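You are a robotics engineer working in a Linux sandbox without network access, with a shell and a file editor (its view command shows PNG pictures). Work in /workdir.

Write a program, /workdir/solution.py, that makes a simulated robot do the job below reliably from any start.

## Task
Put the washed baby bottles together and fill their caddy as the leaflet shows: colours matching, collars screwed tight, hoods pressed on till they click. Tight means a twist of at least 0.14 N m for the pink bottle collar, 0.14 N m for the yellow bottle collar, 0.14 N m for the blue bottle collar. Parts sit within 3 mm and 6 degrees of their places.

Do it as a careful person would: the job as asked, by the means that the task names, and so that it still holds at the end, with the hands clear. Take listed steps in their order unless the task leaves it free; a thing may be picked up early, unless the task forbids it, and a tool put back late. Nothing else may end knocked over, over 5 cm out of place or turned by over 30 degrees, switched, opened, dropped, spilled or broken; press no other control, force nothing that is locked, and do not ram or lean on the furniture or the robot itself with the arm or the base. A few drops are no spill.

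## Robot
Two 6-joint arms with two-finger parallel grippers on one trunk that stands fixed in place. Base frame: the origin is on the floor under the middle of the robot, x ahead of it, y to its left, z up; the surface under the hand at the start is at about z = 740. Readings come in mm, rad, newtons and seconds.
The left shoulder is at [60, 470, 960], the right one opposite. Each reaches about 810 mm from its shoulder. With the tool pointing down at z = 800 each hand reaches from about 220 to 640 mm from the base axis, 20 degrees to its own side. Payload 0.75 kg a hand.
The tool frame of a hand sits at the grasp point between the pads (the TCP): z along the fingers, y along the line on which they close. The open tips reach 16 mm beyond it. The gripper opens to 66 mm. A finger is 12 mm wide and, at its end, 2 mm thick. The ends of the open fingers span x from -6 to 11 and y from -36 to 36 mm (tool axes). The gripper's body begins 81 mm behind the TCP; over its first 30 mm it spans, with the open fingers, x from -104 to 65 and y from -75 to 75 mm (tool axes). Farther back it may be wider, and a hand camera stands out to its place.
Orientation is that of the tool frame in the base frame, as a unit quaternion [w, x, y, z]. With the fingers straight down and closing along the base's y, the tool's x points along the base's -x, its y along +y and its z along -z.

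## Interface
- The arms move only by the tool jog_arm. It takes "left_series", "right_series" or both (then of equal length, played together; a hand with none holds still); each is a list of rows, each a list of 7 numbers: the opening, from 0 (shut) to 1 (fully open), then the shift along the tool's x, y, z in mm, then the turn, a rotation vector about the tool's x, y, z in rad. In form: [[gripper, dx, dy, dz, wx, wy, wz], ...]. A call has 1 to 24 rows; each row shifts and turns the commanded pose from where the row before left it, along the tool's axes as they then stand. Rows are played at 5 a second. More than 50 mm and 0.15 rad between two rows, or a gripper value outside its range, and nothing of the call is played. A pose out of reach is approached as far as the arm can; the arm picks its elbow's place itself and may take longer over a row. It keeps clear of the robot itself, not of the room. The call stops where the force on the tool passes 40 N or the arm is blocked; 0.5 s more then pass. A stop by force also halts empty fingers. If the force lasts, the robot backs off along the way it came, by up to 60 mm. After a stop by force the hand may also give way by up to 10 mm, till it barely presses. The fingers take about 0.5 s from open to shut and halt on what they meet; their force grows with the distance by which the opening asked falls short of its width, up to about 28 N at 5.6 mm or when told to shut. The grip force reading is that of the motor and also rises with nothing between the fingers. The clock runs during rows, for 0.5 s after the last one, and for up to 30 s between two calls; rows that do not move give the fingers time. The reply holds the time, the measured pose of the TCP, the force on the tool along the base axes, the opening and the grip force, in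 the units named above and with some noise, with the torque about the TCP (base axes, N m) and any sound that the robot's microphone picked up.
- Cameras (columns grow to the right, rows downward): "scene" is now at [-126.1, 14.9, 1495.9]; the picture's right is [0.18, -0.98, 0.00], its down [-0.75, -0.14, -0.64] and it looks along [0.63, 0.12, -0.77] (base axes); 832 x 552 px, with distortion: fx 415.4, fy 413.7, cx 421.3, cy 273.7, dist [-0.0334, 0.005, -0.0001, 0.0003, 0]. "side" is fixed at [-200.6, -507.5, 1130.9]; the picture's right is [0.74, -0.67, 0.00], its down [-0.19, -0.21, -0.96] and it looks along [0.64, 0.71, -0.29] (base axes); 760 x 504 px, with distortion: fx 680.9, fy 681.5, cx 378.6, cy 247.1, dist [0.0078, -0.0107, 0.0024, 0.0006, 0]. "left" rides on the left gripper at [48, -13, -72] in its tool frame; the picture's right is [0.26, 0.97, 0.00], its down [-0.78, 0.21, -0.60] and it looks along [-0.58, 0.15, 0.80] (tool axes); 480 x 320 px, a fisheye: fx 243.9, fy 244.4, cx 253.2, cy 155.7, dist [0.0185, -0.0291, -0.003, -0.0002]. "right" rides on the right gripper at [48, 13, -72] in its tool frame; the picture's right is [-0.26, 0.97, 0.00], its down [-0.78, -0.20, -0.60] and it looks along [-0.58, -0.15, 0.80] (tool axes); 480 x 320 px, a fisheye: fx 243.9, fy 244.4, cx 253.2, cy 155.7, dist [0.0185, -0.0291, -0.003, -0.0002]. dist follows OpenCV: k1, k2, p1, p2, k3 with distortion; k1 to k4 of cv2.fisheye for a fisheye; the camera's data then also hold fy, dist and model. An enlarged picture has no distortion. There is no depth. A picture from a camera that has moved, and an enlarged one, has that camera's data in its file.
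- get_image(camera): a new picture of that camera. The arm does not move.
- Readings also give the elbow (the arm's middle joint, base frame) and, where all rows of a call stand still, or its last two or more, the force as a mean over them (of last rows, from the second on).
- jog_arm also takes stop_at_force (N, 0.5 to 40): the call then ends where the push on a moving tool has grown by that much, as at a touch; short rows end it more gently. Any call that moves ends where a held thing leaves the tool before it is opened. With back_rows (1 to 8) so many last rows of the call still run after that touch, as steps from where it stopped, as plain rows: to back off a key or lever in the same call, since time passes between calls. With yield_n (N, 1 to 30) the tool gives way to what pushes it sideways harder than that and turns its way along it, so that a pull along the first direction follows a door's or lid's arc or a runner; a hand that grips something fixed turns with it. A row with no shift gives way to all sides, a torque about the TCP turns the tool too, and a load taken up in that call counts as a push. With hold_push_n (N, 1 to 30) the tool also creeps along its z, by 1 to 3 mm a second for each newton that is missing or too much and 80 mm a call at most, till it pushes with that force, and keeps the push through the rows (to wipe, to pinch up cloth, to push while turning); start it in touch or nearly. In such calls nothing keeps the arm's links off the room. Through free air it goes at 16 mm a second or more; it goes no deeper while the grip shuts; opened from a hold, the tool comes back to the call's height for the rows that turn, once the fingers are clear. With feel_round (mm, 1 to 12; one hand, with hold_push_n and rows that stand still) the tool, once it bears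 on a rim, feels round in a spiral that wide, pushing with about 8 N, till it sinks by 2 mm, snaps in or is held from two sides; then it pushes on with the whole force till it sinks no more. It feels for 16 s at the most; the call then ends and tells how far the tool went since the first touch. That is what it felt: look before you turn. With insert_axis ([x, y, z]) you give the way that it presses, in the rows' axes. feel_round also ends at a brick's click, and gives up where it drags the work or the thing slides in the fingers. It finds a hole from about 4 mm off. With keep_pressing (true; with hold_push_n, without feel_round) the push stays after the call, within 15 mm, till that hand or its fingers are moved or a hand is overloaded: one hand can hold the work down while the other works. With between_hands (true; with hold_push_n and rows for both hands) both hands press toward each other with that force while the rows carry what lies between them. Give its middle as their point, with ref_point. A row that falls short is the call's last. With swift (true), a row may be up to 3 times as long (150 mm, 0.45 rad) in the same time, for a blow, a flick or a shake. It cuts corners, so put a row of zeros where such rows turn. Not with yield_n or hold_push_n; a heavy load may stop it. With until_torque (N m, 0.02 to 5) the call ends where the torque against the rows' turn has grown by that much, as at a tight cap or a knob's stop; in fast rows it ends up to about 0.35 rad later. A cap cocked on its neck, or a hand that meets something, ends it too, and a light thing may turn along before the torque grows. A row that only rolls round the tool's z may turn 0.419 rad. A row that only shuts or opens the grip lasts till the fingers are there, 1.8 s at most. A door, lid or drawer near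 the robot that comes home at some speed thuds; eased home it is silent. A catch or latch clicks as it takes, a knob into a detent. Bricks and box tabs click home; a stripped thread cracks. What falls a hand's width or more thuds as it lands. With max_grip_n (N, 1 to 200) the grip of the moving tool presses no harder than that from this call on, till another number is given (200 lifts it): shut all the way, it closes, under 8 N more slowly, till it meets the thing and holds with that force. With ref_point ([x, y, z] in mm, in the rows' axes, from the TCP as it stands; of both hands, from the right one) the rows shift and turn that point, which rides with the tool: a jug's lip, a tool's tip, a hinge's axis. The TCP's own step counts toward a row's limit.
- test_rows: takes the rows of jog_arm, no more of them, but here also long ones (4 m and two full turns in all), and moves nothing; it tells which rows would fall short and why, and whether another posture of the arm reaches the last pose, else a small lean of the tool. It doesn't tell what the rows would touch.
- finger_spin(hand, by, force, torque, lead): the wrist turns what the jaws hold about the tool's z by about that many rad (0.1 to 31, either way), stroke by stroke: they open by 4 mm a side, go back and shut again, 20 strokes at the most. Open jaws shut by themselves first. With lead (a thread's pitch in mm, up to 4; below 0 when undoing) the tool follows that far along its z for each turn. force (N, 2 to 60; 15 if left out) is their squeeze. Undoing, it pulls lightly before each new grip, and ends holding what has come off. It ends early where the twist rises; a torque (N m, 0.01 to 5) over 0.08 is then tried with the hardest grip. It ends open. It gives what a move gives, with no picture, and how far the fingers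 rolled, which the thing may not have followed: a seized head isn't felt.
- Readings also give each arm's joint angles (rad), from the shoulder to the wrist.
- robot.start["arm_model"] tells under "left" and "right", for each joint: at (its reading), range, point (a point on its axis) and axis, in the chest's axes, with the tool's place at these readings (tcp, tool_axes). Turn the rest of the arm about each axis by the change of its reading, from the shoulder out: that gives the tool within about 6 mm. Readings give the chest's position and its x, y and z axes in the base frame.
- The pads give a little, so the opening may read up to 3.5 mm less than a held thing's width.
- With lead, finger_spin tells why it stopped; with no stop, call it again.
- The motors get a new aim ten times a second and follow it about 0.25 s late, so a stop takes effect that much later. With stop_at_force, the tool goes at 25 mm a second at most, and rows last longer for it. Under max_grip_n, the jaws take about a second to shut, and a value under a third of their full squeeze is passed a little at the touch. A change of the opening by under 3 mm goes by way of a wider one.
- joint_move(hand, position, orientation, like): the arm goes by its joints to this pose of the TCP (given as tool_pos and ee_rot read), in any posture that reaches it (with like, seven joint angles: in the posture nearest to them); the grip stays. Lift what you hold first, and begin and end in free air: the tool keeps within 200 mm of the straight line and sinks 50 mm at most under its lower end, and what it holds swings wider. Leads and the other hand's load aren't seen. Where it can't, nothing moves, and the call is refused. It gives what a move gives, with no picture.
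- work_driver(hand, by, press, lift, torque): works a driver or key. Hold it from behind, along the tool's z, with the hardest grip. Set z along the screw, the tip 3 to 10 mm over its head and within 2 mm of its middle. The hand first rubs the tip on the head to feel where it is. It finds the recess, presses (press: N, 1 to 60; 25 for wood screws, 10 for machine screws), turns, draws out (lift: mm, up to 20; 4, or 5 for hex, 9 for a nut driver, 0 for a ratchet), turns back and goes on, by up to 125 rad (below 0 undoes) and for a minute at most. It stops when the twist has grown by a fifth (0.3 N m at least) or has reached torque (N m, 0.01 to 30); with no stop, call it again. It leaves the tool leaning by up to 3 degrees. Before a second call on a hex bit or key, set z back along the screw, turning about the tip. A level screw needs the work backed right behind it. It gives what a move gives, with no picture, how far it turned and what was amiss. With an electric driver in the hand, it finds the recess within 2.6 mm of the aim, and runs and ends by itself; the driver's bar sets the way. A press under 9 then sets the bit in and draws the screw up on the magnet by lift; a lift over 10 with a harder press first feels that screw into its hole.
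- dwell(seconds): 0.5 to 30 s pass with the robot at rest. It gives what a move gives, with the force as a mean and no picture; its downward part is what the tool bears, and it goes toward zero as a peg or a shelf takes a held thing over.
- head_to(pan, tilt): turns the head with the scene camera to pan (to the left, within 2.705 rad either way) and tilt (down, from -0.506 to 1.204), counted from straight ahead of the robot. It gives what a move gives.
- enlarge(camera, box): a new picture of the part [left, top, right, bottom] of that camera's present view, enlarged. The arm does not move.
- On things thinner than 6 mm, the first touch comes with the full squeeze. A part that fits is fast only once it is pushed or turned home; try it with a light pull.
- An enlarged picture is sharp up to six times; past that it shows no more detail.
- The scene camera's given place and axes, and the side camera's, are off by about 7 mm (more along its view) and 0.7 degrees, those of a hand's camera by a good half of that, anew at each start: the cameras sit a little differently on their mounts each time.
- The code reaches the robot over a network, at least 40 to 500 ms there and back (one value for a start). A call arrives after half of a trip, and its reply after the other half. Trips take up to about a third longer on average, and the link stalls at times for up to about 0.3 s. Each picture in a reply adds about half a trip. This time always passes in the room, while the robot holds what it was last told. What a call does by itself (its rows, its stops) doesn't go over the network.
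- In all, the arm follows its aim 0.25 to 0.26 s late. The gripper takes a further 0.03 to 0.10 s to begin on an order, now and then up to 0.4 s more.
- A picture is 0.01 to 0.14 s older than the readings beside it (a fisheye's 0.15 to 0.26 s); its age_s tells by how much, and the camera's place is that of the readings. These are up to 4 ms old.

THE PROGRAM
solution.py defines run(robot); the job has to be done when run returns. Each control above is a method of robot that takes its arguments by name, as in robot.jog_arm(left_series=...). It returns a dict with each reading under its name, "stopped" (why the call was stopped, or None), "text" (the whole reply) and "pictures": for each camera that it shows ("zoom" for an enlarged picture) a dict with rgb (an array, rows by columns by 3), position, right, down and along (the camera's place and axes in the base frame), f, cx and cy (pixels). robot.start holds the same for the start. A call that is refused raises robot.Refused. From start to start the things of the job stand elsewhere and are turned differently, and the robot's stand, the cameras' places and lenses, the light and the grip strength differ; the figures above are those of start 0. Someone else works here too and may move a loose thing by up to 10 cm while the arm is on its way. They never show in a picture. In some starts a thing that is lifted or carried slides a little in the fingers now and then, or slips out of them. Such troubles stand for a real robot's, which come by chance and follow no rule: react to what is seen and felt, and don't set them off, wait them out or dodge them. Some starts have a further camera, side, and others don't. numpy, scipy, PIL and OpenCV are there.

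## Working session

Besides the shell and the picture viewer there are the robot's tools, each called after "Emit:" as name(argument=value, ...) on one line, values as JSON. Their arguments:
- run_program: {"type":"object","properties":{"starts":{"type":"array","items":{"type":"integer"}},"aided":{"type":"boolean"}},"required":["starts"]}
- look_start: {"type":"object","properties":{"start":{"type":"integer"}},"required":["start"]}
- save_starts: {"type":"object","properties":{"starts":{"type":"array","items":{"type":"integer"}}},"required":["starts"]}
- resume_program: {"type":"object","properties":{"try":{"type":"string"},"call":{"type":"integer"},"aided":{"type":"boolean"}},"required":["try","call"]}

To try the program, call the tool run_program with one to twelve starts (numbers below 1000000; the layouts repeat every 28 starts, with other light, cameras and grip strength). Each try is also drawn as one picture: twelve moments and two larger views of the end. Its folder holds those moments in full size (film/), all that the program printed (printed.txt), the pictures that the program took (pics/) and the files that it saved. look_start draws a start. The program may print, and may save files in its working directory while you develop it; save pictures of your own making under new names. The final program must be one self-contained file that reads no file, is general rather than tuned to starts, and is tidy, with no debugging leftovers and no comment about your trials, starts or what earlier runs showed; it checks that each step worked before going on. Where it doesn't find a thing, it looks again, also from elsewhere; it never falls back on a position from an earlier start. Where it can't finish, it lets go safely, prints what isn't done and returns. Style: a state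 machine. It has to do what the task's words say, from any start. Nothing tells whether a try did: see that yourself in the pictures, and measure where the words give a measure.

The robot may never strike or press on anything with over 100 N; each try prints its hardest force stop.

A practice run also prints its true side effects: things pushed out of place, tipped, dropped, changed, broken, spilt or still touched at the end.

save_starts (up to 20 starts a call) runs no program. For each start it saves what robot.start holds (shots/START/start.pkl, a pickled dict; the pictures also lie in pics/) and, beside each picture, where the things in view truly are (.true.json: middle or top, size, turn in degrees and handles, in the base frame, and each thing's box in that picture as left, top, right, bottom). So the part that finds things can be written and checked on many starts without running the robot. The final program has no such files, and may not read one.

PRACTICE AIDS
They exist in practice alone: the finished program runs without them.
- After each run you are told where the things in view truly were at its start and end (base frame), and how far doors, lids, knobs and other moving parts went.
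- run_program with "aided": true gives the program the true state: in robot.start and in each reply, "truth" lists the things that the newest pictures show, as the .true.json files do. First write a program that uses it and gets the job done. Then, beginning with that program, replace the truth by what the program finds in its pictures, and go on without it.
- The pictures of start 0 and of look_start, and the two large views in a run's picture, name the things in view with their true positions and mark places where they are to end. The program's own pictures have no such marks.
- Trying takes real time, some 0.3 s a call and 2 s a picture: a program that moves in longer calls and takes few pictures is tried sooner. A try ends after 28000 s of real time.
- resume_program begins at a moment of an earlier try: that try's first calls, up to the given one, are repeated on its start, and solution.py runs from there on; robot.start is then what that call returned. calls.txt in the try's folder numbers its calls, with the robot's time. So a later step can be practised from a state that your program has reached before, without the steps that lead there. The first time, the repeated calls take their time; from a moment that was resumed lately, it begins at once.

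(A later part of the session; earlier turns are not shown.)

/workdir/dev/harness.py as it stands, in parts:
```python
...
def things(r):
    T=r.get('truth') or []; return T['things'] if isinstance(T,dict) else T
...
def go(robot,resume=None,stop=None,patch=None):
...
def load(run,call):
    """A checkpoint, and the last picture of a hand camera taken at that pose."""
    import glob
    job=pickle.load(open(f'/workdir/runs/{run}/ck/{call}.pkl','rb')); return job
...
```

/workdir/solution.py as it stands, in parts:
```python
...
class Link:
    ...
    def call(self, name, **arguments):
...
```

```bash
cd /workdir; wc -l src/*.py; cat src/g_job.py
```

```text
  163 src/a_geom.py
  468 src/b_vision.py
   83 src/c_parts.py
  233 src/d_arm.py
  357 src/e_world.py
  312 src/f_moves.py
  449 src/g_job.py
 2065 total
from f_moves import *


# ------------------------------------------------------------------- the job

class State(Enum):
    PREPARE = auto()
    CHOOSE = auto()
    FIND = auto()
    PICK = auto()
    CARRY = auto()
    FERRY = auto()
    HAND_ACROSS = auto()
    TURN_OVER = auto()
    HAND_BACK = auto()
    PLACE = auto()
    SCREW = auto()
    TIGHTEN = auto()
    PRESS = auto()
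    RELEASE = auto()
    CHECK = auto()
    RECOVER = auto()
    INSPECT = auto()
    END = auto()


LEAFLET = ('bottle', 'teat', 'collar', 'hood', 'brush')
# The states that make a part fast once it is on its bottle.
FASTENING = {'collar': State.SCREW, 'hood': State.PRESS}
# Heights of a part's foot over its base, for a first look and for lining up.
APPROACH = {'bottle': (72, 39), 'teat': (147, 110), 'collar': (160, 113), 'hood': (162, 122), 'brush': (75, 38)}
# Shifts along the camera's line of sight for one try after the other at the narrow tube.
BRUSH_TRIES = (0.0, -2.5, 2.5, -4.5, 4.5)
# Hand poses (x, y, z, yaw, lean, roll) for a first look over the table, and for a search.
FIRST_LOOKS = {'right': ((380, -120, 930, 40, 0, 0), (450, -100, 900, 40, 25, 0), (350, -40, 900, 50, 0, -70)),
               'left': ((420, 230, 930, 0, 0, 0), (480, 160, 900, -20, 10, 70), (380, 80, 900, -50, 20, 0))}
SEARCH_LOOKS = {'left': ((300, 180, 990, -20, 0, 0), (490, 200, 990, -10, 0, 0), (480, 400, 990, 0, 0, 0)),
                'right': ((280, -80, 990, 30, 0, 0), (450, -100, 990, 25, 0, 0), (450, -330, 990, 0, 0, 0))}
WORK_MIDDLE = np.array([480, 130, TABLE])
MEETING_POINT = np.array([330.0, 60, 935])
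TIGHT = 0.14
WRIST_RANGE = 2.7
MOST_FAILURES, MOST_SEARCHES, MOST_TROUBLES = 10, 3, 60


class Job:
    """The state machine. Each state is a method that gives the next one; trouble leads to RECOVER."""

    def __init__(self, robot):
        self.link = Link(robot)
        self.world = World(self.link)
        self.mover = Mover(self.world)
        self.left, self.right = self.link.arms['left'], self.link.arms['right']
        self.parts = [part for kind in LEAFLET for part in self.world.all(kind)]
        self.part, self.in_the_way, self.prepared = self.parts[0], [], False
        self.troubles = self.troubles_in_grip = 0
        self.state = State.PREPARE

    def run(self):
        while self.state is not State.END and self.troubles < MOST_TROUBLES:
            try:
                note('==', self.state.name, self.part)
                self.state = getattr(self, self.state.name.lower())()
            except Trouble as trouble:
                print(f'{self.state.name}: {trouble}')
                self.troubles += 1
                self.troubles_in_grip += 1
                self.part.failures += 1
                self.state = State.RECOVER
        undone = [str(part) for part in self.parts if not part.done]
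        print('Not done: ' + ', '.join(undone) if undone else 'All is done.')

    # -- what goes where

    def kinds_on(self, base):
        return [part.kind for part in self.world.at('caddy') if part.frame.parent is base.frame]

    def base_of(self, part):
        """What a part goes into or onto; None as long as that is not ready for it."""
        kind = {'bottle': 'cup', 'brush': 'tube'}.get(part.kind, 'bottle')
        below = {'collar': ['teat'], 'hood': ['teat', 'collar']}.get(part.kind, [])
        bases = self.world.all(kind, None if part.kind == 'teat' else part.paint)
        if part.place == 'caddy':
            return next(base for base in bases if base.frame is part.frame.parent)
        return next((base for base in bases if base.place == 'caddy' and sorted(self.kinds_on(base)) == sorted(below)),
                    None)

    @property
    def base(self):
        return self.base_of(self.part)

    def is_due(self, part):
        return not part.done and part.failures < MOST_FAILURES and part.missed < MOST_SEARCHES and self.base_of(part)

    def finished_bottles(self):
        """Stand-ins for the bottles as they will be in the end."""
        return [Body(SHAPES['finished'], None, Frame(cup.pose)) for cup in self.world.all('cup')]

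    def gets_hemmed_in(self, part):
        """Whether the bottles in the caddy will be in the way of taking a part."""
        now, then = self.mover.plan_pick(part), self.mover.plan_pick(part, self.finished_bottles())
        return now is not None and (then is None or then[0] < min(now[0] - 4, 0))

    def expect(self, spread):
        """Take the part to be on its base, at the level that it should have by now."""
        self.part.put('caddy', self.base.pose @ Pose(None, Z * self.part.level), spread, self.base.frame)

    def look_round(self, looks):
        """Go through hand poses, and give the picture from each."""
        for side, poses in looks.items():
            arm = self.link.arms[side]
            self.mover.park(*(other for other in self.link.arms.values() if other is not arm))
            for pose in poses:
                self.mover.travel(arm, Pose(pointing(*np.radians(pose[3:])), pose[:3]))
                if not self.world.casts[side]:
                    self.world.calibrate_camera(arm)
                view = self.world.view(side)
                self.world.observe(view)
                yield view

    # -- finding the parts and the next step

    def prepare(self):
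        """Find the parts, learn the errors of the arms and cameras, and see what has to be moved first."""
        self.mover.park(self.right, self.left)
        self.world.turn_head(WORK_MIDDLE)
        self.world.search(self.world.survey())
        for _ in self.look_round(FIRST_LOOKS):
            pass
        self.in_the_way = [part for part in self.parts if part.kind not in ON_PLATES and part.place == 'table'
                           and self.gets_hemmed_in(part)]
        note('in the way', *self.in_the_way)
        self.prepared = True
        return State.CHOOSE

    def choose(self):
        """Take the leaflet's next step, and go on from wherever its part is."""
        self.world.survey()
        if self.part.place == 'hand':
            return State.CARRY
        if self.part.place == 'caddy' and self.is_due(self.part):
            return State.CHECK
        if any(not part.missed for part in self.world.at('lost')):
            return State.FIND
        due = [part for part in self.in_the_way if part.failures < 3 and part.place == 'table']
        due = due or [part for part in self.parts if self.is_due(part)]
        if not due:
            return State.FIND if any(p.missed < MOST_SEARCHES for p in self.world.at('lost')) else State.INSPECT
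        self.part = min(due, key=lambda p: (LEAFLET.index(p.kind), p.missed, int(p.failures), p.pose.p[0]))
        return {'lost': State.FIND, 'table': State.PICK, 'caddy': State.CHECK}[self.part.place]

    def find(self):
        """Search for what is lost: with the head, then with the hands' cameras from above."""
        self.mover.park(self.right, self.left)
        self.world.search(self.world.survey((450, 170, -110, -390)))
        views = self.look_round(SEARCH_LOOKS)
        while self.world.at('lost') and (view := next(views, None)):
            self.world.search([view])
        for part in self.world.at('lost'):
            print(f'The {part} is not to be seen.')
            part.missed, part.fallen = part.missed + 1, True
        return State.CHOOSE

    # -- getting a part upright into the left hand

    def pick(self):
        plan = self.mover.plan_pick(self.part)
        if plan is None:
            raise Trouble(f'no hand can get at the {self.part}')
        _, arm, *way = plan
        note('plan', arm.side, round(plan[0], 1), np.degrees(way[:2]).round(), way[2])
        self.mover.park(self.right if arm is self.left else self.left)
        self.troubles_in_grip, self.link.heard = 0, ''
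        self.part.ways_tried.append(plan[1:])
        self.mover.pick(arm, self.part, way)
        return State.CARRY

    def carry(self):
        """See from the way in which the part is held what is to be done with it."""
        part, arm = self.part, self.part.holder
        upright = part.pose.z[2] > 0
        if part in self.in_the_way or not self.is_due(part) or self.troubles_in_grip >= len(BRUSH_TRIES):
            return State.FERRY
        if abs(arm.pose.z[2]) < 0.2:
            return State.HAND_BACK if upright else State.TURN_OVER
        if ferries_needed(arm, part.kind, part.frame.local, 8):
            return State.FERRY
        return State.PLACE if abs(lean_of(part.frame.local)) < np.pi / 2 else State.HAND_ACROSS

    def ferry(self):
        """Set the part down on a free spot, from where the left hand can take it well."""
        part, arm = self.part, self.part.holder
        self.world.search(self.world.survey())
        plan = self.mover.plan_ferry(arm, self.finished_bottles()) or self.mover.plan_ferry(arm, ())
        if plan is None:
            raise Trouble(f'there is no free spot for the {part}')
        note('spot', round(plan[0], 1), plan[1], np.degrees(plan[2:]).round())
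        self.mover.park(self.right if arm is self.left else self.left)
        self.mover.set_down(arm, *plan[1:])
        part.failures += 0.5
        self.in_the_way = [other for other in self.in_the_way if other is not part]
        return State.CHOOSE

    def hand_across(self):
        """The right hand takes from the side what the left one holds upside down."""
        part, mover = self.part, self.mover
        middle, tool = Z * MIDDLES[part.kind], Pose(pointing(0))
        mover.travel(self.left, tool.shifted(MEETING_POINT - (tool @ part.frame.local)(middle)))
        mover.sight(self.left, part)
        mover.take(self.right, part, start=90, grasp=lambda: Pose(
            swing(Z, -part.pose.z) @ pointing(np.pi / 2, np.pi / 2, np.pi), part.pose(middle)))
        mover.let_go(self.left)
        self.left.line(self.left.pose.shifted(Z * 75))
        return State.CARRY

    def turn_over(self):
        arm = self.right
        arm.line(arm.pose.advanced(-60))
        q = arm.goal.copy()
        q[5] -= np.pi * np.sign(q[5])
        self.mover.travel(arm, arm.pose_at(q), q)
        arm.line(arm.pose.advanced(60))
        self.mover.sight(arm, self.part)
        return State.CARRY

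    def hand_back(self):
        self.mover.take(self.left, self.part, lambda: grasp_of(self.part, 0.0), start=70)
        self.mover.let_go(self.right)
        self.right.line(self.right.pose.advanced(-90))
        self.mover.park(self.right)
        self.mover.sight(self.left, self.part)
        return State.CARRY

    # -- putting it in its place

    def place(self):
        """Lower the held part into its cup, or onto its bottle."""
        part, base, arm, mover = self.part, self.base, self.left, self.mover
        high, low = APPROACH[part.kind]
        yaw, lean = heading(base.pose.p, 'left') + (1.6 if part.kind == 'collar' else 0), 0.0
        shift = np.zeros(3)

        def over(height, facing=None):
            return holding_at(part, base.pose(Z * height) + shift, yaw if facing is None else facing, lean)

        def room_of(facing):
            poses = [over(height, facing) for height in (0, low, high)]
            return mover.room(arm, [*poses, poses[0].advanced(-60)], hand_points(opening_for(part)), [base])

        if part.kind == 'brush':
            lean = lean_of(part.frame.local)
            plan = best_of(yaws_at(arm, base.pose.p), room_of)
            if plan is None:
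                return State.FERRY
            yaw = plan[1]
            shift = turn(Z * yaw) @ X * BRUSH_TRIES[self.troubles_in_grip]
        mover.park(self.right)
        mover.travel(arm, over(high))
        mover.sight(arm, part)
        mover.line_up(arm, lambda: over(low), Z * 15, part)
        for height in sorted({max(low - 17, part.start_level - 1), part.start_level - 1}, reverse=True):
            arm.line(over(height), 16)
            reached = base.pose.inv()(part.pose.p)[2]
            note('height', height, round(reached, 1))
            if reached > (20 if part.kind == 'brush' and height < 0 else height + 8):
                arm.line(over(low + 12), 40)
                raise Trouble(f'the {part} does not go onto the {base}')
        self.world.shake_caddy()
        part.level, arm.held = part.start_level, None
        self.expect(spreads(0.5, 0.5))
        return FASTENING.get(part.kind, State.RELEASE)

    def over_bottle(self, tips, roll):
        """Joint readings for the left fingertips at a height along the bottle, with the wrist rolled as given."""
        tool = Pose(pointing(heading(self.base.pose.p, 'left')), self.base.pose(Z * (tips + FINGERTIP)))
        q = self.left.joints_for(tool)
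        if q is None:
            raise Trouble(f'the left hand cannot get over the {self.base}')
        return np.r_[q[:5], roll]

    def drift(self):
        """A sideways step that brings the left hand back over the bottle while it presses."""
        return np.clip(0.7 * (self.base.pose.p - self.left.pose.p), -3, 3) * [1, 1, 0]

    def ease_off(self):
        """End a push: aim the left hand where it is, over the middle of the bottle."""
        arm = self.left
        if not arm.aim_known:
            arm.swing_to(self.over_bottle(self.base.pose.inv()(arm.pose.p)[2] - FINGERTIP, arm.q[5]))
            self.world.shake_caddy()

    def has_firm_hold(self):
        """Whether the left hand grips the part on its bottle, in line with it."""
        return self.left.grip == 0 and angle_between(self.left.pose.z, -Z) < 0.07

    def regrip(self, tips, roll, least, most):
        """Take hold of the part on its bottle anew: the fingertips so far up on it, at a width within these bounds."""
        part, arm = self.part, self.left
        if arm.grip == 0:
            self.ease_off()
            arm.set_grip(max(58, arm.width + 12), rows=3)
        else:
            arm.grip, q = 1.0, self.over_bottle(part.level + 65, roll)
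            self.mover.travel(arm, arm.pose_at(q), q)
            self.mover.sight(arm, part)
        steps = int(abs(roll - arm.q[5]) / 0.135) + 8
        arm.follow([self.over_bottle(part.level + tips + 14, r) for r in np.linspace(arm.q[5], roll, steps)])
        self.expect(spreads((0.4, 0.4, 2), 2))
        for _ in range(3):
            self.mover.glance(arm, part)
            arm.arrive(arm.pose_at(self.over_bottle(part.frame.local.p[2] + tips, roll)), -Z)
            arm.set_grip(0, rows=4, max_grip_n=200)
            note('regrip', round(part.level, 1), part.frame.local.p.round(1), 'width', arm.width, (arm.pose.p - self.base.pose(Z * (part.level + tips + FINGERTIP))).round(1))
            if least < arm.width < most:
                return
            tips += 2.5 if arm.width > least else -2.5
            arm.set_grip(58, rows=3)
            arm.line(arm.pose_at(self.over_bottle(part.level + tips + 14, roll)), 60)
        raise Trouble(f'the left hand gets no good hold on the {part}')

    def screw(self):
        """Run the collar down, stroke by stroke."""
        part, arm = self.part, self.left
        while (to_go := 2 * np.pi * (part.level - SEATS['collar']) / THREAD_PITCH - 0.6) > 0.3:
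            if not self.has_firm_hold() or arm.q[5] > WRIST_RANGE - 0.5:
                self.regrip(LEDGE + 2, -WRIST_RANGE, RING_WIDTH - 4.5, GRIPS['collar'].width + 3)
            roll = min(WRIST_RANGE - arm.q[5], to_go)
            arm.push(5, int(roll / 0.25) + 2, roll, self.drift(), until_torque=0.3)
            note('turned', round(to_go, 2), round(-arm.moment @ arm.reading.z, 2), (arm.pose.p - self.base.pose.p).round(1))
            part.level -= roll * THREAD_PITCH / (2 * np.pi)
        part.level = SEATS['collar']
        return State.TIGHTEN

    def tighten(self):
        """Bear on the collar's ledge, so that the bottle stays put, and twist till the torque is well over the mark."""
        part, arm, push = self.part, self.left, 23
        for _ in range(6):
            if not self.has_firm_hold() or arm.q[5] > WRIST_RANGE - 1.2 or abs(arm.width - RING_WIDTH + 1) > 3:
                self.regrip(LEDGE + 2, -WRIST_RANGE, RING_WIDTH - 4, RING_WIDTH + 2)
            arm.push(push, 5, 0.0, self.drift())
            note('turned bear', (arm.pose.p - self.base.pose.p).round(1))
            roll = min(WRIST_RANGE - arm.q[5], 2.3)
            stopped = arm.push(push, 23, roll, self.drift(), until_torque=1.5 * TIGHT)['stopped']
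            note('turned twist', arm.q[5].round(2), round(-arm.moment @ arm.reading.z, 2), (arm.pose.p - self.base.pose.p).round(1), stopped)
            if 'torque' in (stopped or ''):
                part.fast = True
                return State.RELEASE
            if -arm.moment @ arm.reading.z > TIGHT:
                push = min(push + 3, 29)
        raise Trouble(f'the {part} does not get tight')

    def press(self):
        """Press the hood on till it clicks."""
        part, arm, grip = self.part, self.left, GRIPS['hood']
        for push in (6, 10, 15):
            if 'snap' not in self.link.heard:
                if not self.has_firm_hold():
                    self.regrip(grip.tips, 0.0, grip.width - 6, grip.width + 3)
                arm.push(push, 8, 0.0, self.drift())
        if 'snap' not in self.link.heard:
            raise Trouble(f'the {part} does not click')
        part.fast = True
        return State.RELEASE

    def release(self):
        part, arm = self.part, self.left
        if part.fast:
            self.ease_off()
            self.expect(spreads((0.4, 0.4, 3), 2))
        if arm.grip == 0:
            arm.set_grip(opening_for(part), rows=4)
            arm.line(arm.pose_at(arm.goal).advanced(-62), 70)
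        return State.CHECK

    # -- checking

    def sits_well(self, view, part):
        """Whether a picture that has been observed shows a part at its place."""
        if part.match < 0.6:
            self.world.refit(view, part)
        seat = part.frame.local
        note('sits', seat.p.round(1), np.degrees(angle_between(seat.z, Z)).round(1), round(part.agreement, 2))
        loose = part.kind in FASTENING and not part.fast
        return (part.agreement > 0.4 and norm(seat.p[:2]) < 3 and angle_between(seat.z, Z) < np.radians(6)
                and seat.p[2] < part.level + (8 if loose else 3))

    def caddy_view(self):
        """A picture of the caddy from the head, with the hands out of the way."""
        self.mover.park(self.right, self.left)
        middle = self.world.caddy.pose(Y * np.mean(list(CADDY_PLACES.values())))
        return self.world.close_up(middle - [40, 150, 0], middle + [40, 150, 155])

    def check(self):
        """See that the part sits at its place: with the hand's camera if it is near, else or in doubt with the head."""
        part = self.part
        near = norm(self.left.pose.p - part.middle) < 140
        for by_hand in (True, False) if near else (False,):
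            view = self.world.view('left') if by_hand else self.caddy_view()
            self.world.observe(view)
            if self.sits_well(view, part):
                part.done = part.fast or part.kind not in FASTENING
                return State.CHOOSE if part.done else FASTENING[part.kind]
        if part.fast or self.world.caddy_astray():
            part.failures += 3
            raise Trouble(f'the {part} is not seen to sit well')
        if part.agreement < 0.4:
            part.lose(fallen=True)
            raise Trouble(f'the {part} is not at its place')
        print(f'The {part} sits askew.')
        part.failures += 2
        return State.PICK

    def recover(self):
        """Find out what the hands still hold, free them, and look what has changed."""
        for arm in sorted(self.link.arms.values(), key=lambda arm: arm.held is not None):
            if not arm.aim_known:
                arm.swing_to(arm.q)
            if arm.held and arm.held.holder is arm:
                arm.set_grip(0, rows=4)
                if arm.width < EMPTY_WIDTH:
                    self.note_fall(arm.held)
            if arm.held and arm.held.holder is not arm:
                arm.held = None
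            self.mover.back_off(arm)
        return State.CHOOSE if self.prepared else State.PREPARE

    def note_fall(self, part):
        """A part has left the hand: right over its base it may have landed in its place."""
        print(f'The {part} has slipped out of the hand.')
        base = self.base_of(part)
        if base and part.pose.z[2] > 0.9 and norm((part.pose.p - base.pose.p)[:2]) < 25:
            part.level = part.start_level
            self.expect(spreads((0.5, 0.5, 2), 1))
        else:
            part.lose(fallen=True)

    def inspect(self):
        """With the hands clear, see that all that shows is still at its place."""
        view = self.caddy_view()
        self.world.observe(view)
        for part in self.world.all('hood') + self.world.all('brush'):
            if part.done and not self.sits_well(view, part):
                part.done, self.part = False, part
                raise Trouble(f'the {part} is no longer at its place')
        return State.END


def run(robot):
    Job(robot).run()
```

View /workdir/runs/023_start870013/film.png

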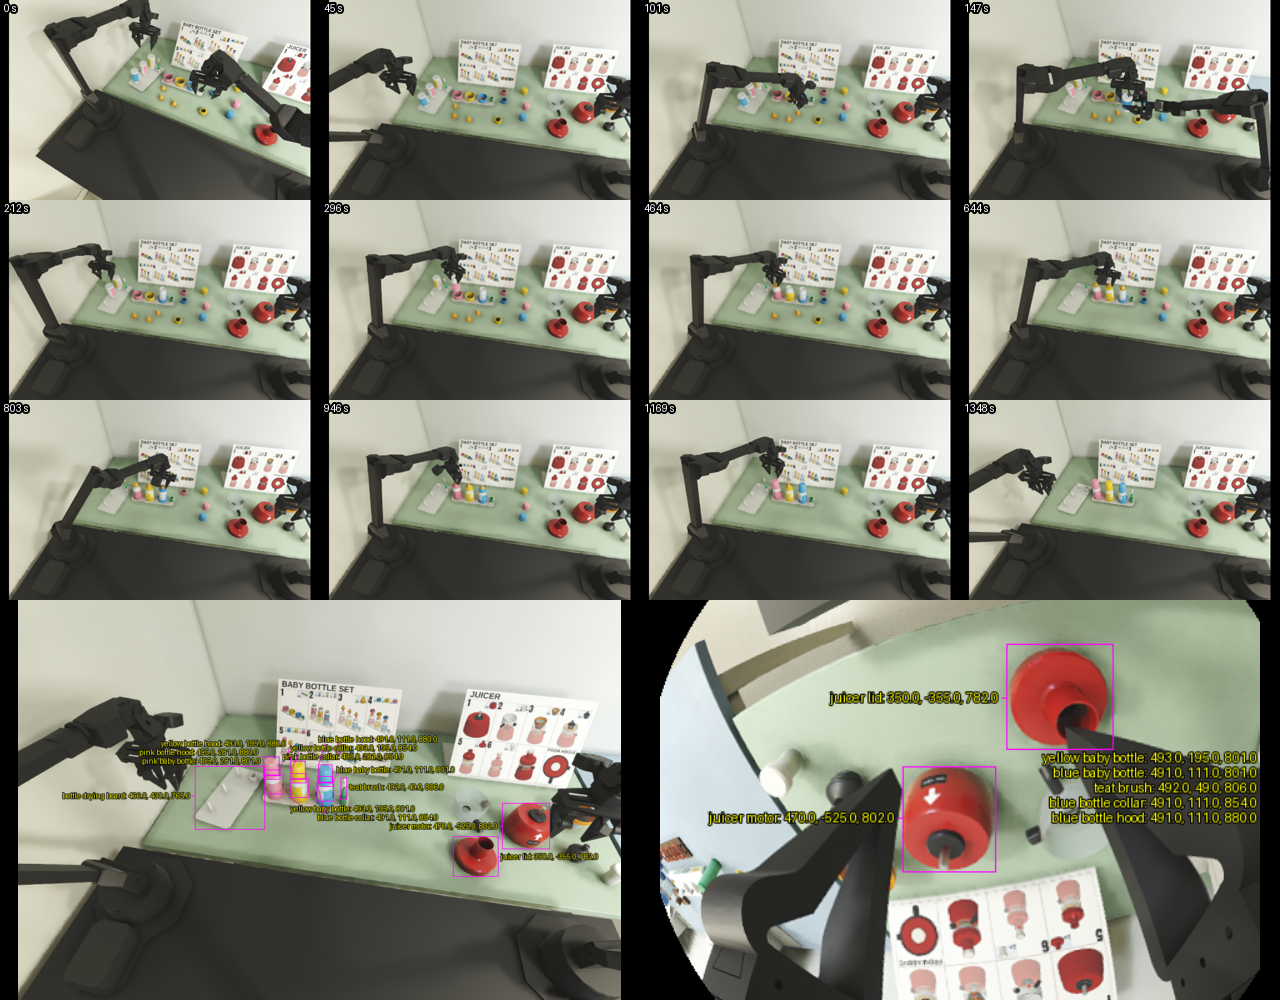

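```bash
cd /workdir && cat dev/harness.py; cat dev/stub.py; cat tmp/seats.py; python3 - <<'EOF'
import json
t=json.load(open('shots/0/pics/000_scene.true.json'))
print(type(t), (t if isinstance(t,list) else t.get('things',t))[0] if isinstance(t,list) else list(t)[:5])
EOF
```

```text
import sys; sys.path[:0]=['/workdir/dev']
from util import *
import g_job, traceback
from g_job import *
def save_job(job,name):
    link,world=job.link,job.world
    c,o,r=link.__dict__.pop('call',None),world.__dict__.pop('observe',None),link.robot; link.robot=None
    os.makedirs('ck',exist_ok=True); pickle.dump(job,open(f'ck/{link.count}.pkl','wb')); link.robot=r; link.call=c; world.observe=o
    print('CHECKPOINT',link.count,name)
def things(r):
    T=r.get('truth') or []; return T['things'] if isinstance(T,dict) else T
def watch(job):
    """Log the true pose of the present part beside the believed one, and the joint lags."""
    link,world=job.link,job.world; call=link.call; observe=world.observe; last=[[]]; lags=open('lags.txt','w')
    def c(name,**a):
        r=call(name,**a)
        if name in('get_image','enlarge'): last[0]=things(r)
        if name=='jog_arm' and 'hold_push_n' not in a:
            arm=link.arms['left' if 'left_series' in a else 'right']; qa=solve_joints(arm.aim,arm.side,arm.q)
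            if qa is not None: lags.write(json.dumps([link.count,arm.side,len(a[arm.side+'_series']),*[list(np.round(v,5)) for v in(qa,arm.q,arm.goal)]])+'\n'); lags.flush()
        return r
    def o(view,*a,**k):
        r=observe(view,*a,**k); p=job.part
        if p is not None:
            C=[t for t in last[0] if t['name']==true_name(p)]
            if C:
                t=min(C,key=lambda t:norm(t['centre']-p.middle)); e=p.middle-t['centre']
                others=[q.middle-u['centre'] for q in world.located if q is not p and q.kind!='teat' and q.visible>20 for u in last[0] if u['name']==true_name(q)]
                rel=e-np.median(others,axis=0) if others else e*np.nan
                print(f"  truth {p.place} {t['centre']} tilt {t['tilt']} vs {np.degrees(angle_between(p.pose.z,Z)):.0f} err {e.round(1)} rel {rel.round(1)} m{p.match:.2f}",(p.frame.local.p.round(1),p.frame.local.z.round(2)) if p.place=='hand' else '',('yaws',[u['yaw'] for u in last[0] if p.paint in u['name'] and 'hood' not in u['name']]) if p.kind=='collar' and p.place=='caddy' else '')
        return r
    link.call=c; world.observe=o
def go(robot,resume=None,stop=None,patch=None):
    sys.stdout=Tee()
    if resume: job=pickle.load(open(resume,'rb')); job.link.robot=robot
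    else: job=g_job.Job(robot)
    trace(job.link); spy(job.world)
    watch(job)
    def note(*w):
        print('    ',*w)
        if w[0]=='==':
            if getattr(job.link,'count',0): save_job(job,w[1])
            if w[1]=='RECOVER':
                Image.fromarray(job.link.picture('scene',[200,100,650,400])['rgb']).save(f'ov/{job.link.count:04d}_trouble.jpg')
            if stop and stop(job): raise SystemExit
    for m in list(sys.modules.values()):
        if getattr(m,'__file__',None) and '/workdir/src' in m.__file__: m.note=note
    if patch: patch(job)
    try: job.run()
    except SystemExit: pass
    except Exception: print(traceback.format_exc())
def load(run,call):
    """A checkpoint, and the last picture of a hand camera taken at that pose."""
    import glob
    job=pickle.load(open(f'/workdir/runs/{run}/ck/{call}.pkl','rb')); return job
def picture_of(run,name):
    f=f'/workdir/runs/{run}/pics/{name}'; d=json.load(open(f+'.json')); d['rgb']=np.array(Image.open(f+'.png').convert('RGB')); return d
def hand_view(job,run,side):
    import glob
    arm=job.link.arms[side]; eye=(arm.reading@arm.camera.rest).p
    fs=[f for f in glob.glob(f'/workdir/runs/{run}/pics/*_{side}.json') if 'true' not in f]
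    f=min(fs,key=lambda f:norm(json.load(open(f))['position']-eye)); d=picture_of(run,os.path.basename(f)[:-5])
    v=View(d,arm.camera,np.median(job.world.casts[side],axis=0)); v.blockers=arm.fingers(); return v
def later_views(job,run,side,count):
    """The next pictures of a hand camera after a checkpoint; the arm is set to each in turn."""
    import glob
    arm=job.link.arms[side]; eye=(arm.reading@arm.camera.rest).p
    fs=sorted(glob.glob(f'/workdir/runs/{run}/pics/*_{side}.json'),key=lambda f:int(os.path.basename(f).split('_')[0]))
    k=int(np.argmin([norm(json.load(open(f))['position']-eye) for f in fs]))
    for f in fs[k+1:k+1+count]:
        d=picture_of(run,os.path.basename(f)[:-5]); reading=given_pose(d)@arm.camera.rest.inv()
        arm.q=solve_joints(reading,side,arm.q); arm.refine(reading); arm.forget_play(0.5)
        v=View(d,arm.camera,np.median(job.world.casts[side],axis=0)); v.blockers=arm.fingers(); yield v
import sys; sys.path[:0]=['/workdir/dev']
from harness import go
def run(robot): go(robot)
import re,sys,collections,numpy as np
S=collections.defaultdict(list)
for f in sys.argv[1:]:
    st=None
    for l in open(f):
        m=re.match(r"\s+== (\w+) \('(\w+)'",l)
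        if m: st=m.groups()
        m=re.match(r"\s+sits \[(.*?)\] ([\d.]+)",l)
        if m: v=np.array(m[1].split(),float); S['sits '+st[1]].append((np.hypot(*v[:2]),v[2],float(m[2])))
        m=re.match(r"\s+turned bear \[(.*?)\]",l)
        if m: v=np.array(m[1].split(),float); S['bear'].append((np.hypot(*v[:2]),v[2],0))
        m=re.match(r"\s+turned twist (\S+) (\S+) \[(.*?)\] (\S+)",l)
        if m: v=np.array(m[3].split(),float); S['twist '+m[4]].append((np.hypot(*v[:2]),v[2],float(m[1])))
        m=re.match(r"\s+turned ([\d.]+) (\S+) \[(.*?)\]",l)
        if m: v=np.array(m[3].split(),float); S['stroke %d'%(float(m[1])/4.5)].append((np.hypot(*v[:2]),v[2],float(m[2])))
        m=re.match(r"\s+collar at (\S+) \[(.*?)\] turned grip (\S+) \[(.*?)\]",l)
        if m: v=np.array(m[2].split(),float); w=np.array(m[4].split(),float); S['regrip dz,width,miss'].append((v[2]-float(m[1]),float(m[3]),np.hypot(*w[:2])))
for k,v in sorted(S.items()):
    v=np.array(v); print(f'{k:22s}',len(v),' | '.join('%.1f %.1f %.1f'%(c.min(),np.median(c),c.max()) for c in v.T))
<class 'dict'> ['time_s', 'things']
```

```bash
cd /workdir && cat src/c_parts.py src/d_arm.py
```

```text
from b_vision import *


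# ------------------------------------------------------------- the bottle set

TABLE = 740.0
PLATE = 8.0
COLOURS = ('pink', 'yellow', 'blue')

SHAPES = {
    'bottle': Shape([(0, 0), (23.2, 0), (26, 4.2), (26.1, 10.3), (26.1, 76.6), (19, 89), (19, 105), (15, 105),
                     (15, 89), (0, 89)], white=(0, 1, 2, 4, 5, 6, 7, 8), unseen=(7, 8)),
    'teat': Shape([(0, 0), (13.5, 0), (13.5, 3.3), (18.5, 3.3), (18.5, 5.7), (13.5, 5.9), (13.5, 16.2), (10.2, 22.6),
                   (5, 26.4), (5.4, 34.5), (3.6, 39), (0, 39)], unseen=(0, 1)),
    'collar': Shape([(20, 13.5), (20, 0), (23.6, 0), (23.6, 15), (18.8, 15), (18.8, 20.2), (17.6, 21.5), (14.4, 21.5),
                     (14.4, 13.5), (20, 13.5)], unseen=(0,)),
    'hood': Shape([(0, 0), (22.4, 0), (21.4, 33.8), (16, 42), (0, 42)]),
    'brush': Shape([(0, 0), (5.5, 0), (6.55, 2), (6.95, 61), (3.5, 70), (1.3, 70), (1.3, 83), (6.5, 84), (3, 114),
                    (0, 114)], white=(5, 6, 7, 8), unseen=(4, 5, 6, 7, 8)),
    'cup': Shape([(30, 0), (31.9, 0), (31.9, 31), (30.5, 32), (27.1, 27), (27, 0), (30, 0)]),
    'tube': Shape([(10, 0), (11.5, 0), (11.5, 30), (9.8, 31), (7.8, 28), (7.8, 0), (10, 0)]),
    'peg': Shape([(0, 0), (8, 0), (8, 44), (0, 44)]),
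    'plate': Shape([(0, 0), (46, 0), (46, PLATE), (0, PLATE)]),
    'finished': Shape([(0, 0), (26, 0), (26, 152), (0, 152)]),
    'socket': Shape([(10, 0), (11, 0), (11, 25), (8.5, 25), (8.5, 0), (10, 0)]),
}
# The height of the middle of a part's paint, and the angles from upright at which it can rest, the best first.
MIDDLES = {'bottle': 45.0, 'teat': 12.0, 'collar': 10.0, 'hood': 21.0, 'brush': 45.0, 'cup': 16.0, 'tube': 15.0}
RESTING_TILTS = {'bottle': (0, 90, 180), 'teat': (0, 114.5), 'collar': (0, 90, 180), 'hood': (0, 91.7, 180),
                 'brush': (90,), 'cup': (), 'tube': ()}
# Places along the caddy, counted from its middle cup toward the pink one.
CADDY_PLACES = {'pink': 85.0, 'yellow': 0.0, 'blue': -85.0, 'green': -145.0}
# How high above the foot of its bottle, or the floor of its cup, the foot of each part ends.
SEATS = {'bottle': 0.0, 'teat': 102.0, 'collar': 94.7, 'hood': 109.7, 'brush': 0.0}
THREAD_START, THREAD_PITCH = 100.8, 3.0
LEDGE, RING_WIDTH = 15.0, 37.6


def finger_shapes(sign):
    """The tapered blade and the knuckle of one finger, in tool axes with the jaws shut."""
    mirror = [1, sign, 1]
    blade = [(7.7, 0, 17.1), (-2.1, 0, 17.1), (7.7, 2.2, 17.1), (-2.1, 2.2, 17.1),
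             (22.5, 6.7, -55), (-27.3, 6.7, -55), (22.5, 31.9, -55), (-27.3, 31.9, -55)]
    knuckle = [(x, y, z) for x in (-27, 30) for y in (5, 38) for z in (-30, -75)]
    return (Wedge(np.array(blade) * mirror, [(0, 1, 1), (1, 5, 0.5), (2, 6, 0.45)]),
            Wedge(np.array(knuckle) * mirror))


FINGERS = {sign: finger_shapes(sign) for sign in (-1, 1)}


def box_points(low, high, step=9.0):
    """Points on the faces of a box."""
    grid = np.stack(np.meshgrid(*[np.linspace(a, b, int((b - a) / step) + 2) for a, b in zip(low, high)]), -1)
    grid = grid.reshape(-1, 3)
    return grid[((grid == low) | (grid == high)).any(1)]


def finger_points(sign):
    """Points on a finger, which tapers from the palm to its tip."""
    tip, root = box_points((-4, 0, 17), (9, 2.5, 17), 99), box_points((-35, 8, -81), (30, 42, -81), 99)
    corners = np.vstack([tip + s * (root - tip) for s in np.linspace(0, 1, 15)])
    return np.unique(np.vstack([corners * [share, sign, 1] for share in (1, 0.5, 0)]), axis=0)


FINGER_POINTS = {sign: finger_points(sign) for sign in (-1, 1)}
PALM_BOXES = (((-35, -75, -111), (35, 75, -81)), ((-104, -25, -170), (-35, 25, -81)),
              ((35, -28, -111), (66, 28, -64)), ((-40, -40, -230), (45, 40, -111)))
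PALM_POINTS = np.vstack([box_points(low, high, 13) for low, high in PALM_BOXES])
PALM_SHAPES = [Wedge(box_points(low, high, 999)) for low, high in PALM_BOXES]
LINK_SHAPE = Wedge(box_points((-40, -40, -30), (40, 40, 330), 999))


def hand_points(width):
    """Points on the outside of a gripper, in tool axes."""
    return np.vstack([PALM_POINTS] + [FINGER_POINTS[sign] + [0, sign * width / 2, 0] for sign in (-1, 1)])


def shape_points(shape):
    """Points on the outside of a part."""
    phi = np.linspace(0, 2 * np.pi, 14, endpoint=False)
    return np.vstack([np.column_stack([shape.radius * np.cos(phi), shape.radius * np.sin(phi), z + 0 * phi])
                      for z in np.linspace(0, shape.height, int(shape.height / 12) + 2)])
from c_parts import *


# ------------------------------------------------------------------ the arms

FULL_OPENING = 66.0


class Trouble(Exception):
    """A step did not work out."""


def pose_of(reply, side):
    w, x, y, z = reply[side + '_ee_rot']
    return Pose(Rotation.from_quat([x, y, z, w]).as_matrix(), reply[side + '_tool_pos'])


def eased(count):
    """Shares of a way, one for each row, slow at both ends."""
    s = np.arange(1, count + 1) / count
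    return 0.35 * s + 0.65 * (1 - np.cos(np.pi * s)) / 2


class Arm:
    """One arm, and the frame of its tool. Poses are true ones: the belief holds how the readings are off."""

    OFFSET_SPREAD = np.r_[np.radians([1.5, 1.5, 1.5, 4, 3, 3]), 5, 5, 4]
    PLAY_SPREAD = np.r_[np.radians([0.1, 0.12, 0.2, 0.45, 0.5, 0.4]), 0.7, 0.7, 0.8]
    FRICTION = np.array([2.0, 7.0, 5.0, 3.0, 3.5, 3.0]) * 1e-3

    def __init__(self, link, side):
        self.link, self.side, self.belief = link, side, link.belief
        self.offsets, self.play = self.belief.add(self.OFFSET_SPREAD), self.belief.add(self.PLAY_SPREAD)
        self.read(link.robot.start)
        self.aim, self.aim_known = self.reading, False
        self.goal = self.q
        self.grip = min(self.width / FULL_OPENING, 1.0)
        self.bias = np.zeros(3)
        mount = self.reading.inv() @ given_pose(link.robot.start['pictures'][side])
        self.camera = Frame(mount, self, self.belief, self.belief.add(spreads(3.5, 0.3)))
        self.held = None

    def read(self, reply):
        if self.side + '_tool_pos' in reply:
            self.q = joints_of(reply[self.side + '_joint angles'], self.side)
            self.refine(pose_of(reply, self.side))
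            self.width = reply[self.side + '_grip_width']
            self.squeeze = reply[self.side + '_finger_force']
            self.force = np.array(reply[self.side + '_contact_force'])
            self.moment = np.array(reply[self.side + '_moment'])

    def refine(self, reading):
        """Bring the joint angles in line with a reading of the tool's pose."""
        scale = np.array([1, 1, 1, 60, 60, 60])
        J = jacobian(self.q, self.side) * scale[:, None]
        rest = chain(self.q, self.side)[0].offset_to(reading) * scale
        self.reading, self.q = reading, self.q + np.linalg.solve(J.T @ J + 300 * np.eye(6), J.T @ rest)

    # -- the model of the true arm

    @property
    def error(self):
        return self.belief.mean[self.offsets] + self.belief.mean[self.play]

    def pose_at(self, q):
        error = self.error
        return chain(q + error[:6], self.side)[0].shifted(error[6:])

    @property
    def pose(self):
        return self.pose_at(self.q)

    def twists(self, belief):
        twists = np.zeros((6, len(belief.mean)))
        if belief is self.belief:
            _, points, axes = chain(self.q + self.error[:6], self.side)
            joints = np.vstack([np.cross(points + self.error[6:], axes).T, axes.T])
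            twists[:, self.offsets] = twists[:, self.play] = np.hstack([joints, np.eye(6)[:, :3]])
        return twists

    def joints_for(self, pose, near=None):
        """The readings at which the tool truly has this pose, or None."""
        error = self.error
        q = solve_joints(pose.shifted(-error[6:]), self.side, None if near is None else near + error[:6])
        return None if q is None else q - error[:6]

    def leeway(self, pose):
        """How far, in rad, the joints are from their limits and from a stretched elbow or wrist."""
        q = self.joints_for(pose)
        return -1.0 if q is None else min(joint_margin(q), q[2] - 0.37, abs(q[4]) - 0.1)

    def forget_play(self, keep):
        self.belief.fade(self.play, keep, self.PLAY_SPREAD)

    def fingers(self):
        """Both fingers as bodies, the blades first."""
        return [Body(FINGERS[sign][piece], 'black', Frame(Pose(None, Y * sign * self.width / 2), self))
                for piece in (0, 1) for sign in (-1, 1)]

    def bulk(self):
        """The palm and the links as bodies."""
        joints = chain(self.q, self.side)[1]
        links = [Pose(swing(Z, end - start), start) for start, end in zip(joints[1:3], joints[[2, 4]])]
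        return ([Body(shape, 'black', Frame(self.pose)) for shape in PALM_SHAPES]
                + [Body(LINK_SHAPE, 'black', Frame(pose)) for pose in links])

    # -- moving

    def lag(self, q, direction):
        """How far each joint's command must lead it, given the way that it moves."""
        reach = norm((chain(q, self.side)[1][4] - SHOULDER[self.side])[:2]) / 500
        sag = np.array([0, -0.022 * reach, -0.005, 0, 0, 0])
        friction = self.FRICTION * [1, 1.8 * reach, 1, 1, 1, 1]
        return sag + direction * friction

    def play_rows(self, aims, grip=None, **options):
        """Send commanded poses as rows."""
        self.grip = self.grip if grip is None else float(np.clip(grip, 0, 1))
        rows = []
        for aim in aims:
            step = self.aim.offset_to(aim)
            count = int(max(norm(step[:3]) / 48, norm(step[3:]) / 0.145)) + 1
            for part in [self.aim.blend(aim, (k + 1) / count) for k in range(count)]:
                local = self.aim.inv() @ part
                rows.append([self.grip, *map(float, local.p), *map(float, turn_vector(local.R))])
                self.aim = part
        for first in range(0, len(rows), 24):
            reply = self.link.call('jog_arm', **{self.side + '_series': rows[first:first + 24]}, **options)
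            if reply['stopped']:
                self.lose_aim()
                raise Trouble(f'the {self.side} arm was stopped: {reply["stopped"]}')

    def lose_aim(self):
        """After a stop the commanded pose is no longer known: take it to be where the tool rests."""
        self.aim = chain(self.q + self.lag(self.q, np.zeros(6)), self.side)[0]
        self.aim_known, self.goal = False, self.q

    def follow(self, joints, **options):
        """Move through joint readings, with the commands leading by the expected lag."""
        aims, last = [], self.q
        direction = np.zeros(6)
        for k, q in enumerate(joints):
            ahead = joints[min(k + 1, len(joints) - 1)] - last
            direction = np.where(np.abs(ahead) > 1e-3, np.sign(ahead), direction)
            aims.append(chain(q + self.lag(q, direction), self.side)[0].shifted(self.bias))
            last = np.where(np.abs(ahead) > 1e-3, q, last)
        self.goal = joints[-1]
        self.play_rows(aims, **options)

    def line(self, target, speed=120.0, start=None, **options):
        """Move the tool along a straight line, at `speed` mm a second."""
        start = start or self.pose_at(self.goal)
        step = start.offset_to(target)
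        length = max(norm(step[:3]), 220 * norm(step[3:]))
        self.forget_play(np.exp(-length / 250))
        joints, q = [], self.q
        for s in eased(max(2, int(np.ceil(5 * length / speed)))):
            q = self.joints_for(start.blend(target, s), q)
            if joint_margin(q) < -0.015:
                raise Trouble(f'the {self.side} hand cannot reach {np.round(target.p)}')
            joints.append(q)
        self.follow(joints, **options)

    def swing_to(self, q):
        """Go by the joints to these readings, through free air."""
        self.forget_play(np.exp(-norm(q - self.q) / 0.5))
        aim = chain(q + self.lag(q, np.sign(np.round(q - self.q, 2))), self.side)[0]
        x, y, z, w = map(float, Rotation.from_matrix(aim.R).as_quat())
        like = np.insert(joints_of(np.insert(q, 2, 0), self.side), 2, 0)
        reply = self.link.call('joint_move', hand=self.side, position=[float(v) for v in aim.p],
                               orientation=[w, x, y, z], like=[float(v) for v in like])
        self.aim, self.aim_known, self.goal = aim, True, q
        if reply['stopped']:
            self.lose_aim()
            raise Trouble(f'the {self.side} arm was stopped: {reply["stopped"]}')

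    def creep(self, target, back, point=(0, 0, 0)):
        """Come slowly onto a pose from a little way back, and allow for the miss from then on."""
        across = unit(np.cross(Z, target.p - SHOULDER[self.side]))
        self.line(target.shifted(back + 3 * across), 70)
        self.line(target, 16)
        miss = target(point) - self.pose(point)
        self.bias = np.clip(self.bias + 0.7 * miss, -5, 5)

    def arrive(self, target, way):
        """Go slowly to a pose in the direction `way`, and on if the tool falls short of it."""
        self.line(target, 16)
        for _ in range(4):
            short = (target.p - self.pose.p) @ unit(way)
            if short < 2:
                break
            self.play_rows([self.aim.shifted(unit(way) * min(short, 4) * share) for share in (0.4, 0.8)])

    def push(self, force, rows, roll=0.0, shift=(0, 0, 0), **options):
        """Press along the tool while it rolls; `shift` is a sideways correction along the base axes."""
        side = self.aim.R.T @ shift * [1, 1, 0]
        series = [[self.grip, *map(float, side), 0, 0, 0]] + [[self.grip, 0, 0, 0, 0, 0, float(roll / rows)]] * rows
        self.aim, self.aim_known = self.aim @ Pose(turn(Z * roll), side), False
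        return self.link.call('jog_arm', **{self.side + '_series': series}, hold_push_n=force, **options)

    def set_grip(self, width, rows=2, **options):
        self.play_rows([self.aim] * rows, grip=width / FULL_OPENING, **options)


class Link:
    """The calls to the robot; it keeps both arms' readings up to date."""

    def __init__(self, robot):
        self.robot, self.belief = robot, Belief()
        self.arms = {side: Arm(self, side) for side in SHOULDER}
        self.heard = ''

    def call(self, name, **arguments):
        try:
            reply = getattr(self.robot, name)(**arguments)
        except self.robot.Refused as refusal:
            raise Trouble(f'{name} was refused: {refusal}')
        for arm in self.arms.values():
            arm.read(reply)
        self.heard += str(reply.get('heard') or '')
        return reply

    def picture(self, camera, box=None):
        if camera in self.arms:
            time.sleep(0.25)
        if box is None:
            picture = self.call('get_image', camera=camera)['pictures'][camera]
        else:
            picture = self.call('enlarge', camera=camera, box=[int(round(v)) for v in box])['pictures']['zoom']
        if camera in self.arms:
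            arm = self.arms[camera]
            arm.refine(given_pose(picture) @ arm.camera.rest.inv())
        return picture
```

```bash
cd /workdir && ls runs/020_start36/pics | grep -c true; ls runs/023_start870013/pics | grep -c true; python3 - <<'EOF'
import json,glob
t=json.load(open('shots/0/pics/000_scene.true.json'))
for u in t['things']:
    if 'caddy' in u['name'] or 'pink baby' in u['name']: print(u)
fs=sorted(glob.glob('runs/020_start36/pics/*.true.json'),key=lambda f:int(f.split('/')[-1].split('_')[0]))
print(len(fs))
if fs:
    t=json.load(open(fs[-1])); print(t['time_s'],[u['name'] for u in t['things']])
EOF
head -30 runs/023_start870013/calls.txt
```

```text
0
0
{'name': 'pink baby bottle', 'centre': [389.0, 485.0, 800.0], 'size': [52.0, 52.0, 105.0], 'yaw': 87.0, 'tilt': 180, 'foot_top_z': [748.0, 853.0], 'box': [231, 247, 266, 292]}
{'name': 'baby bottle caddy', 'centre': [495.0, 175.0, 760.0], 'size': [290.0, 80.0, 40.0], 'yaw': -90.0, 'tilt': 0, 'foot_top_z': [740.0, 780.0], 'box': [337, 245, 460, 291]}
0
1 1.4 s joint_move
2 5.8 s jog_arm
3 6.7 s joint_move
4 9.1 s jog_arm
5 10.5 s head_to
6 10.7 s get_image
7 11.2 s enlarge
8 11.6 s enlarge
9 12.1 s enlarge
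10 27.8 s jog_arm
11 28.3 s get_image
12 29.0 s get_image
13 32.8 s jog_arm
14 33.3 s get_image
15 38.3 s jog_arm
16 38.8 s get_image
17 45.1 s jog_arm
18 47.8 s jog_arm
19 48.3 s get_image
20 49.0 s get_image
21 54.5 s jog_arm
22 55.0 s get_image
23 59.0 s jog_arm
24 59.5 s get_image
25 63.5 s enlarge
26 63.9 s enlarge
27 64.3 s enlarge
28 68.8 s jog_arm
29 69.3 s get_image
30 71.2 s jog_arm
```

```bash
cd /workdir && cat > dev/stub_caddy.py <<'EOF'
import sys; sys.path[:0]=['/workdir/dev']
from harness import go, things
def patch(job):
    link=job.link; call=link.call; seen={}
    def c(name,**a):
        r=call(name,**a)
        if name in ('get_image','enlarge'):
            for t in things(r):
                n=t['name']
                if 'caddy' in n or (('baby bottle' in n or 'brush' in n) and 'leaflet' not in n and t['tilt']<20 and abs(t['centre'][0]-495)<15 and 30<t['centre'][1]<300 and t['centre'][2]<812):
                    v=(tuple(t['centre']),t['yaw'] if 'caddy' in n else 0,t['tilt'])
                    if seen.get(n)!=v:
                        seen[n]=v; print('TRUE',link.count,job.state.name,job.part,'|',n,*v)
        return r
    link.call=c
def run(robot): go(robot,patch=patch)
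EOF
cp dev/stub_caddy.py solution.py
```

```text
(no output)
```

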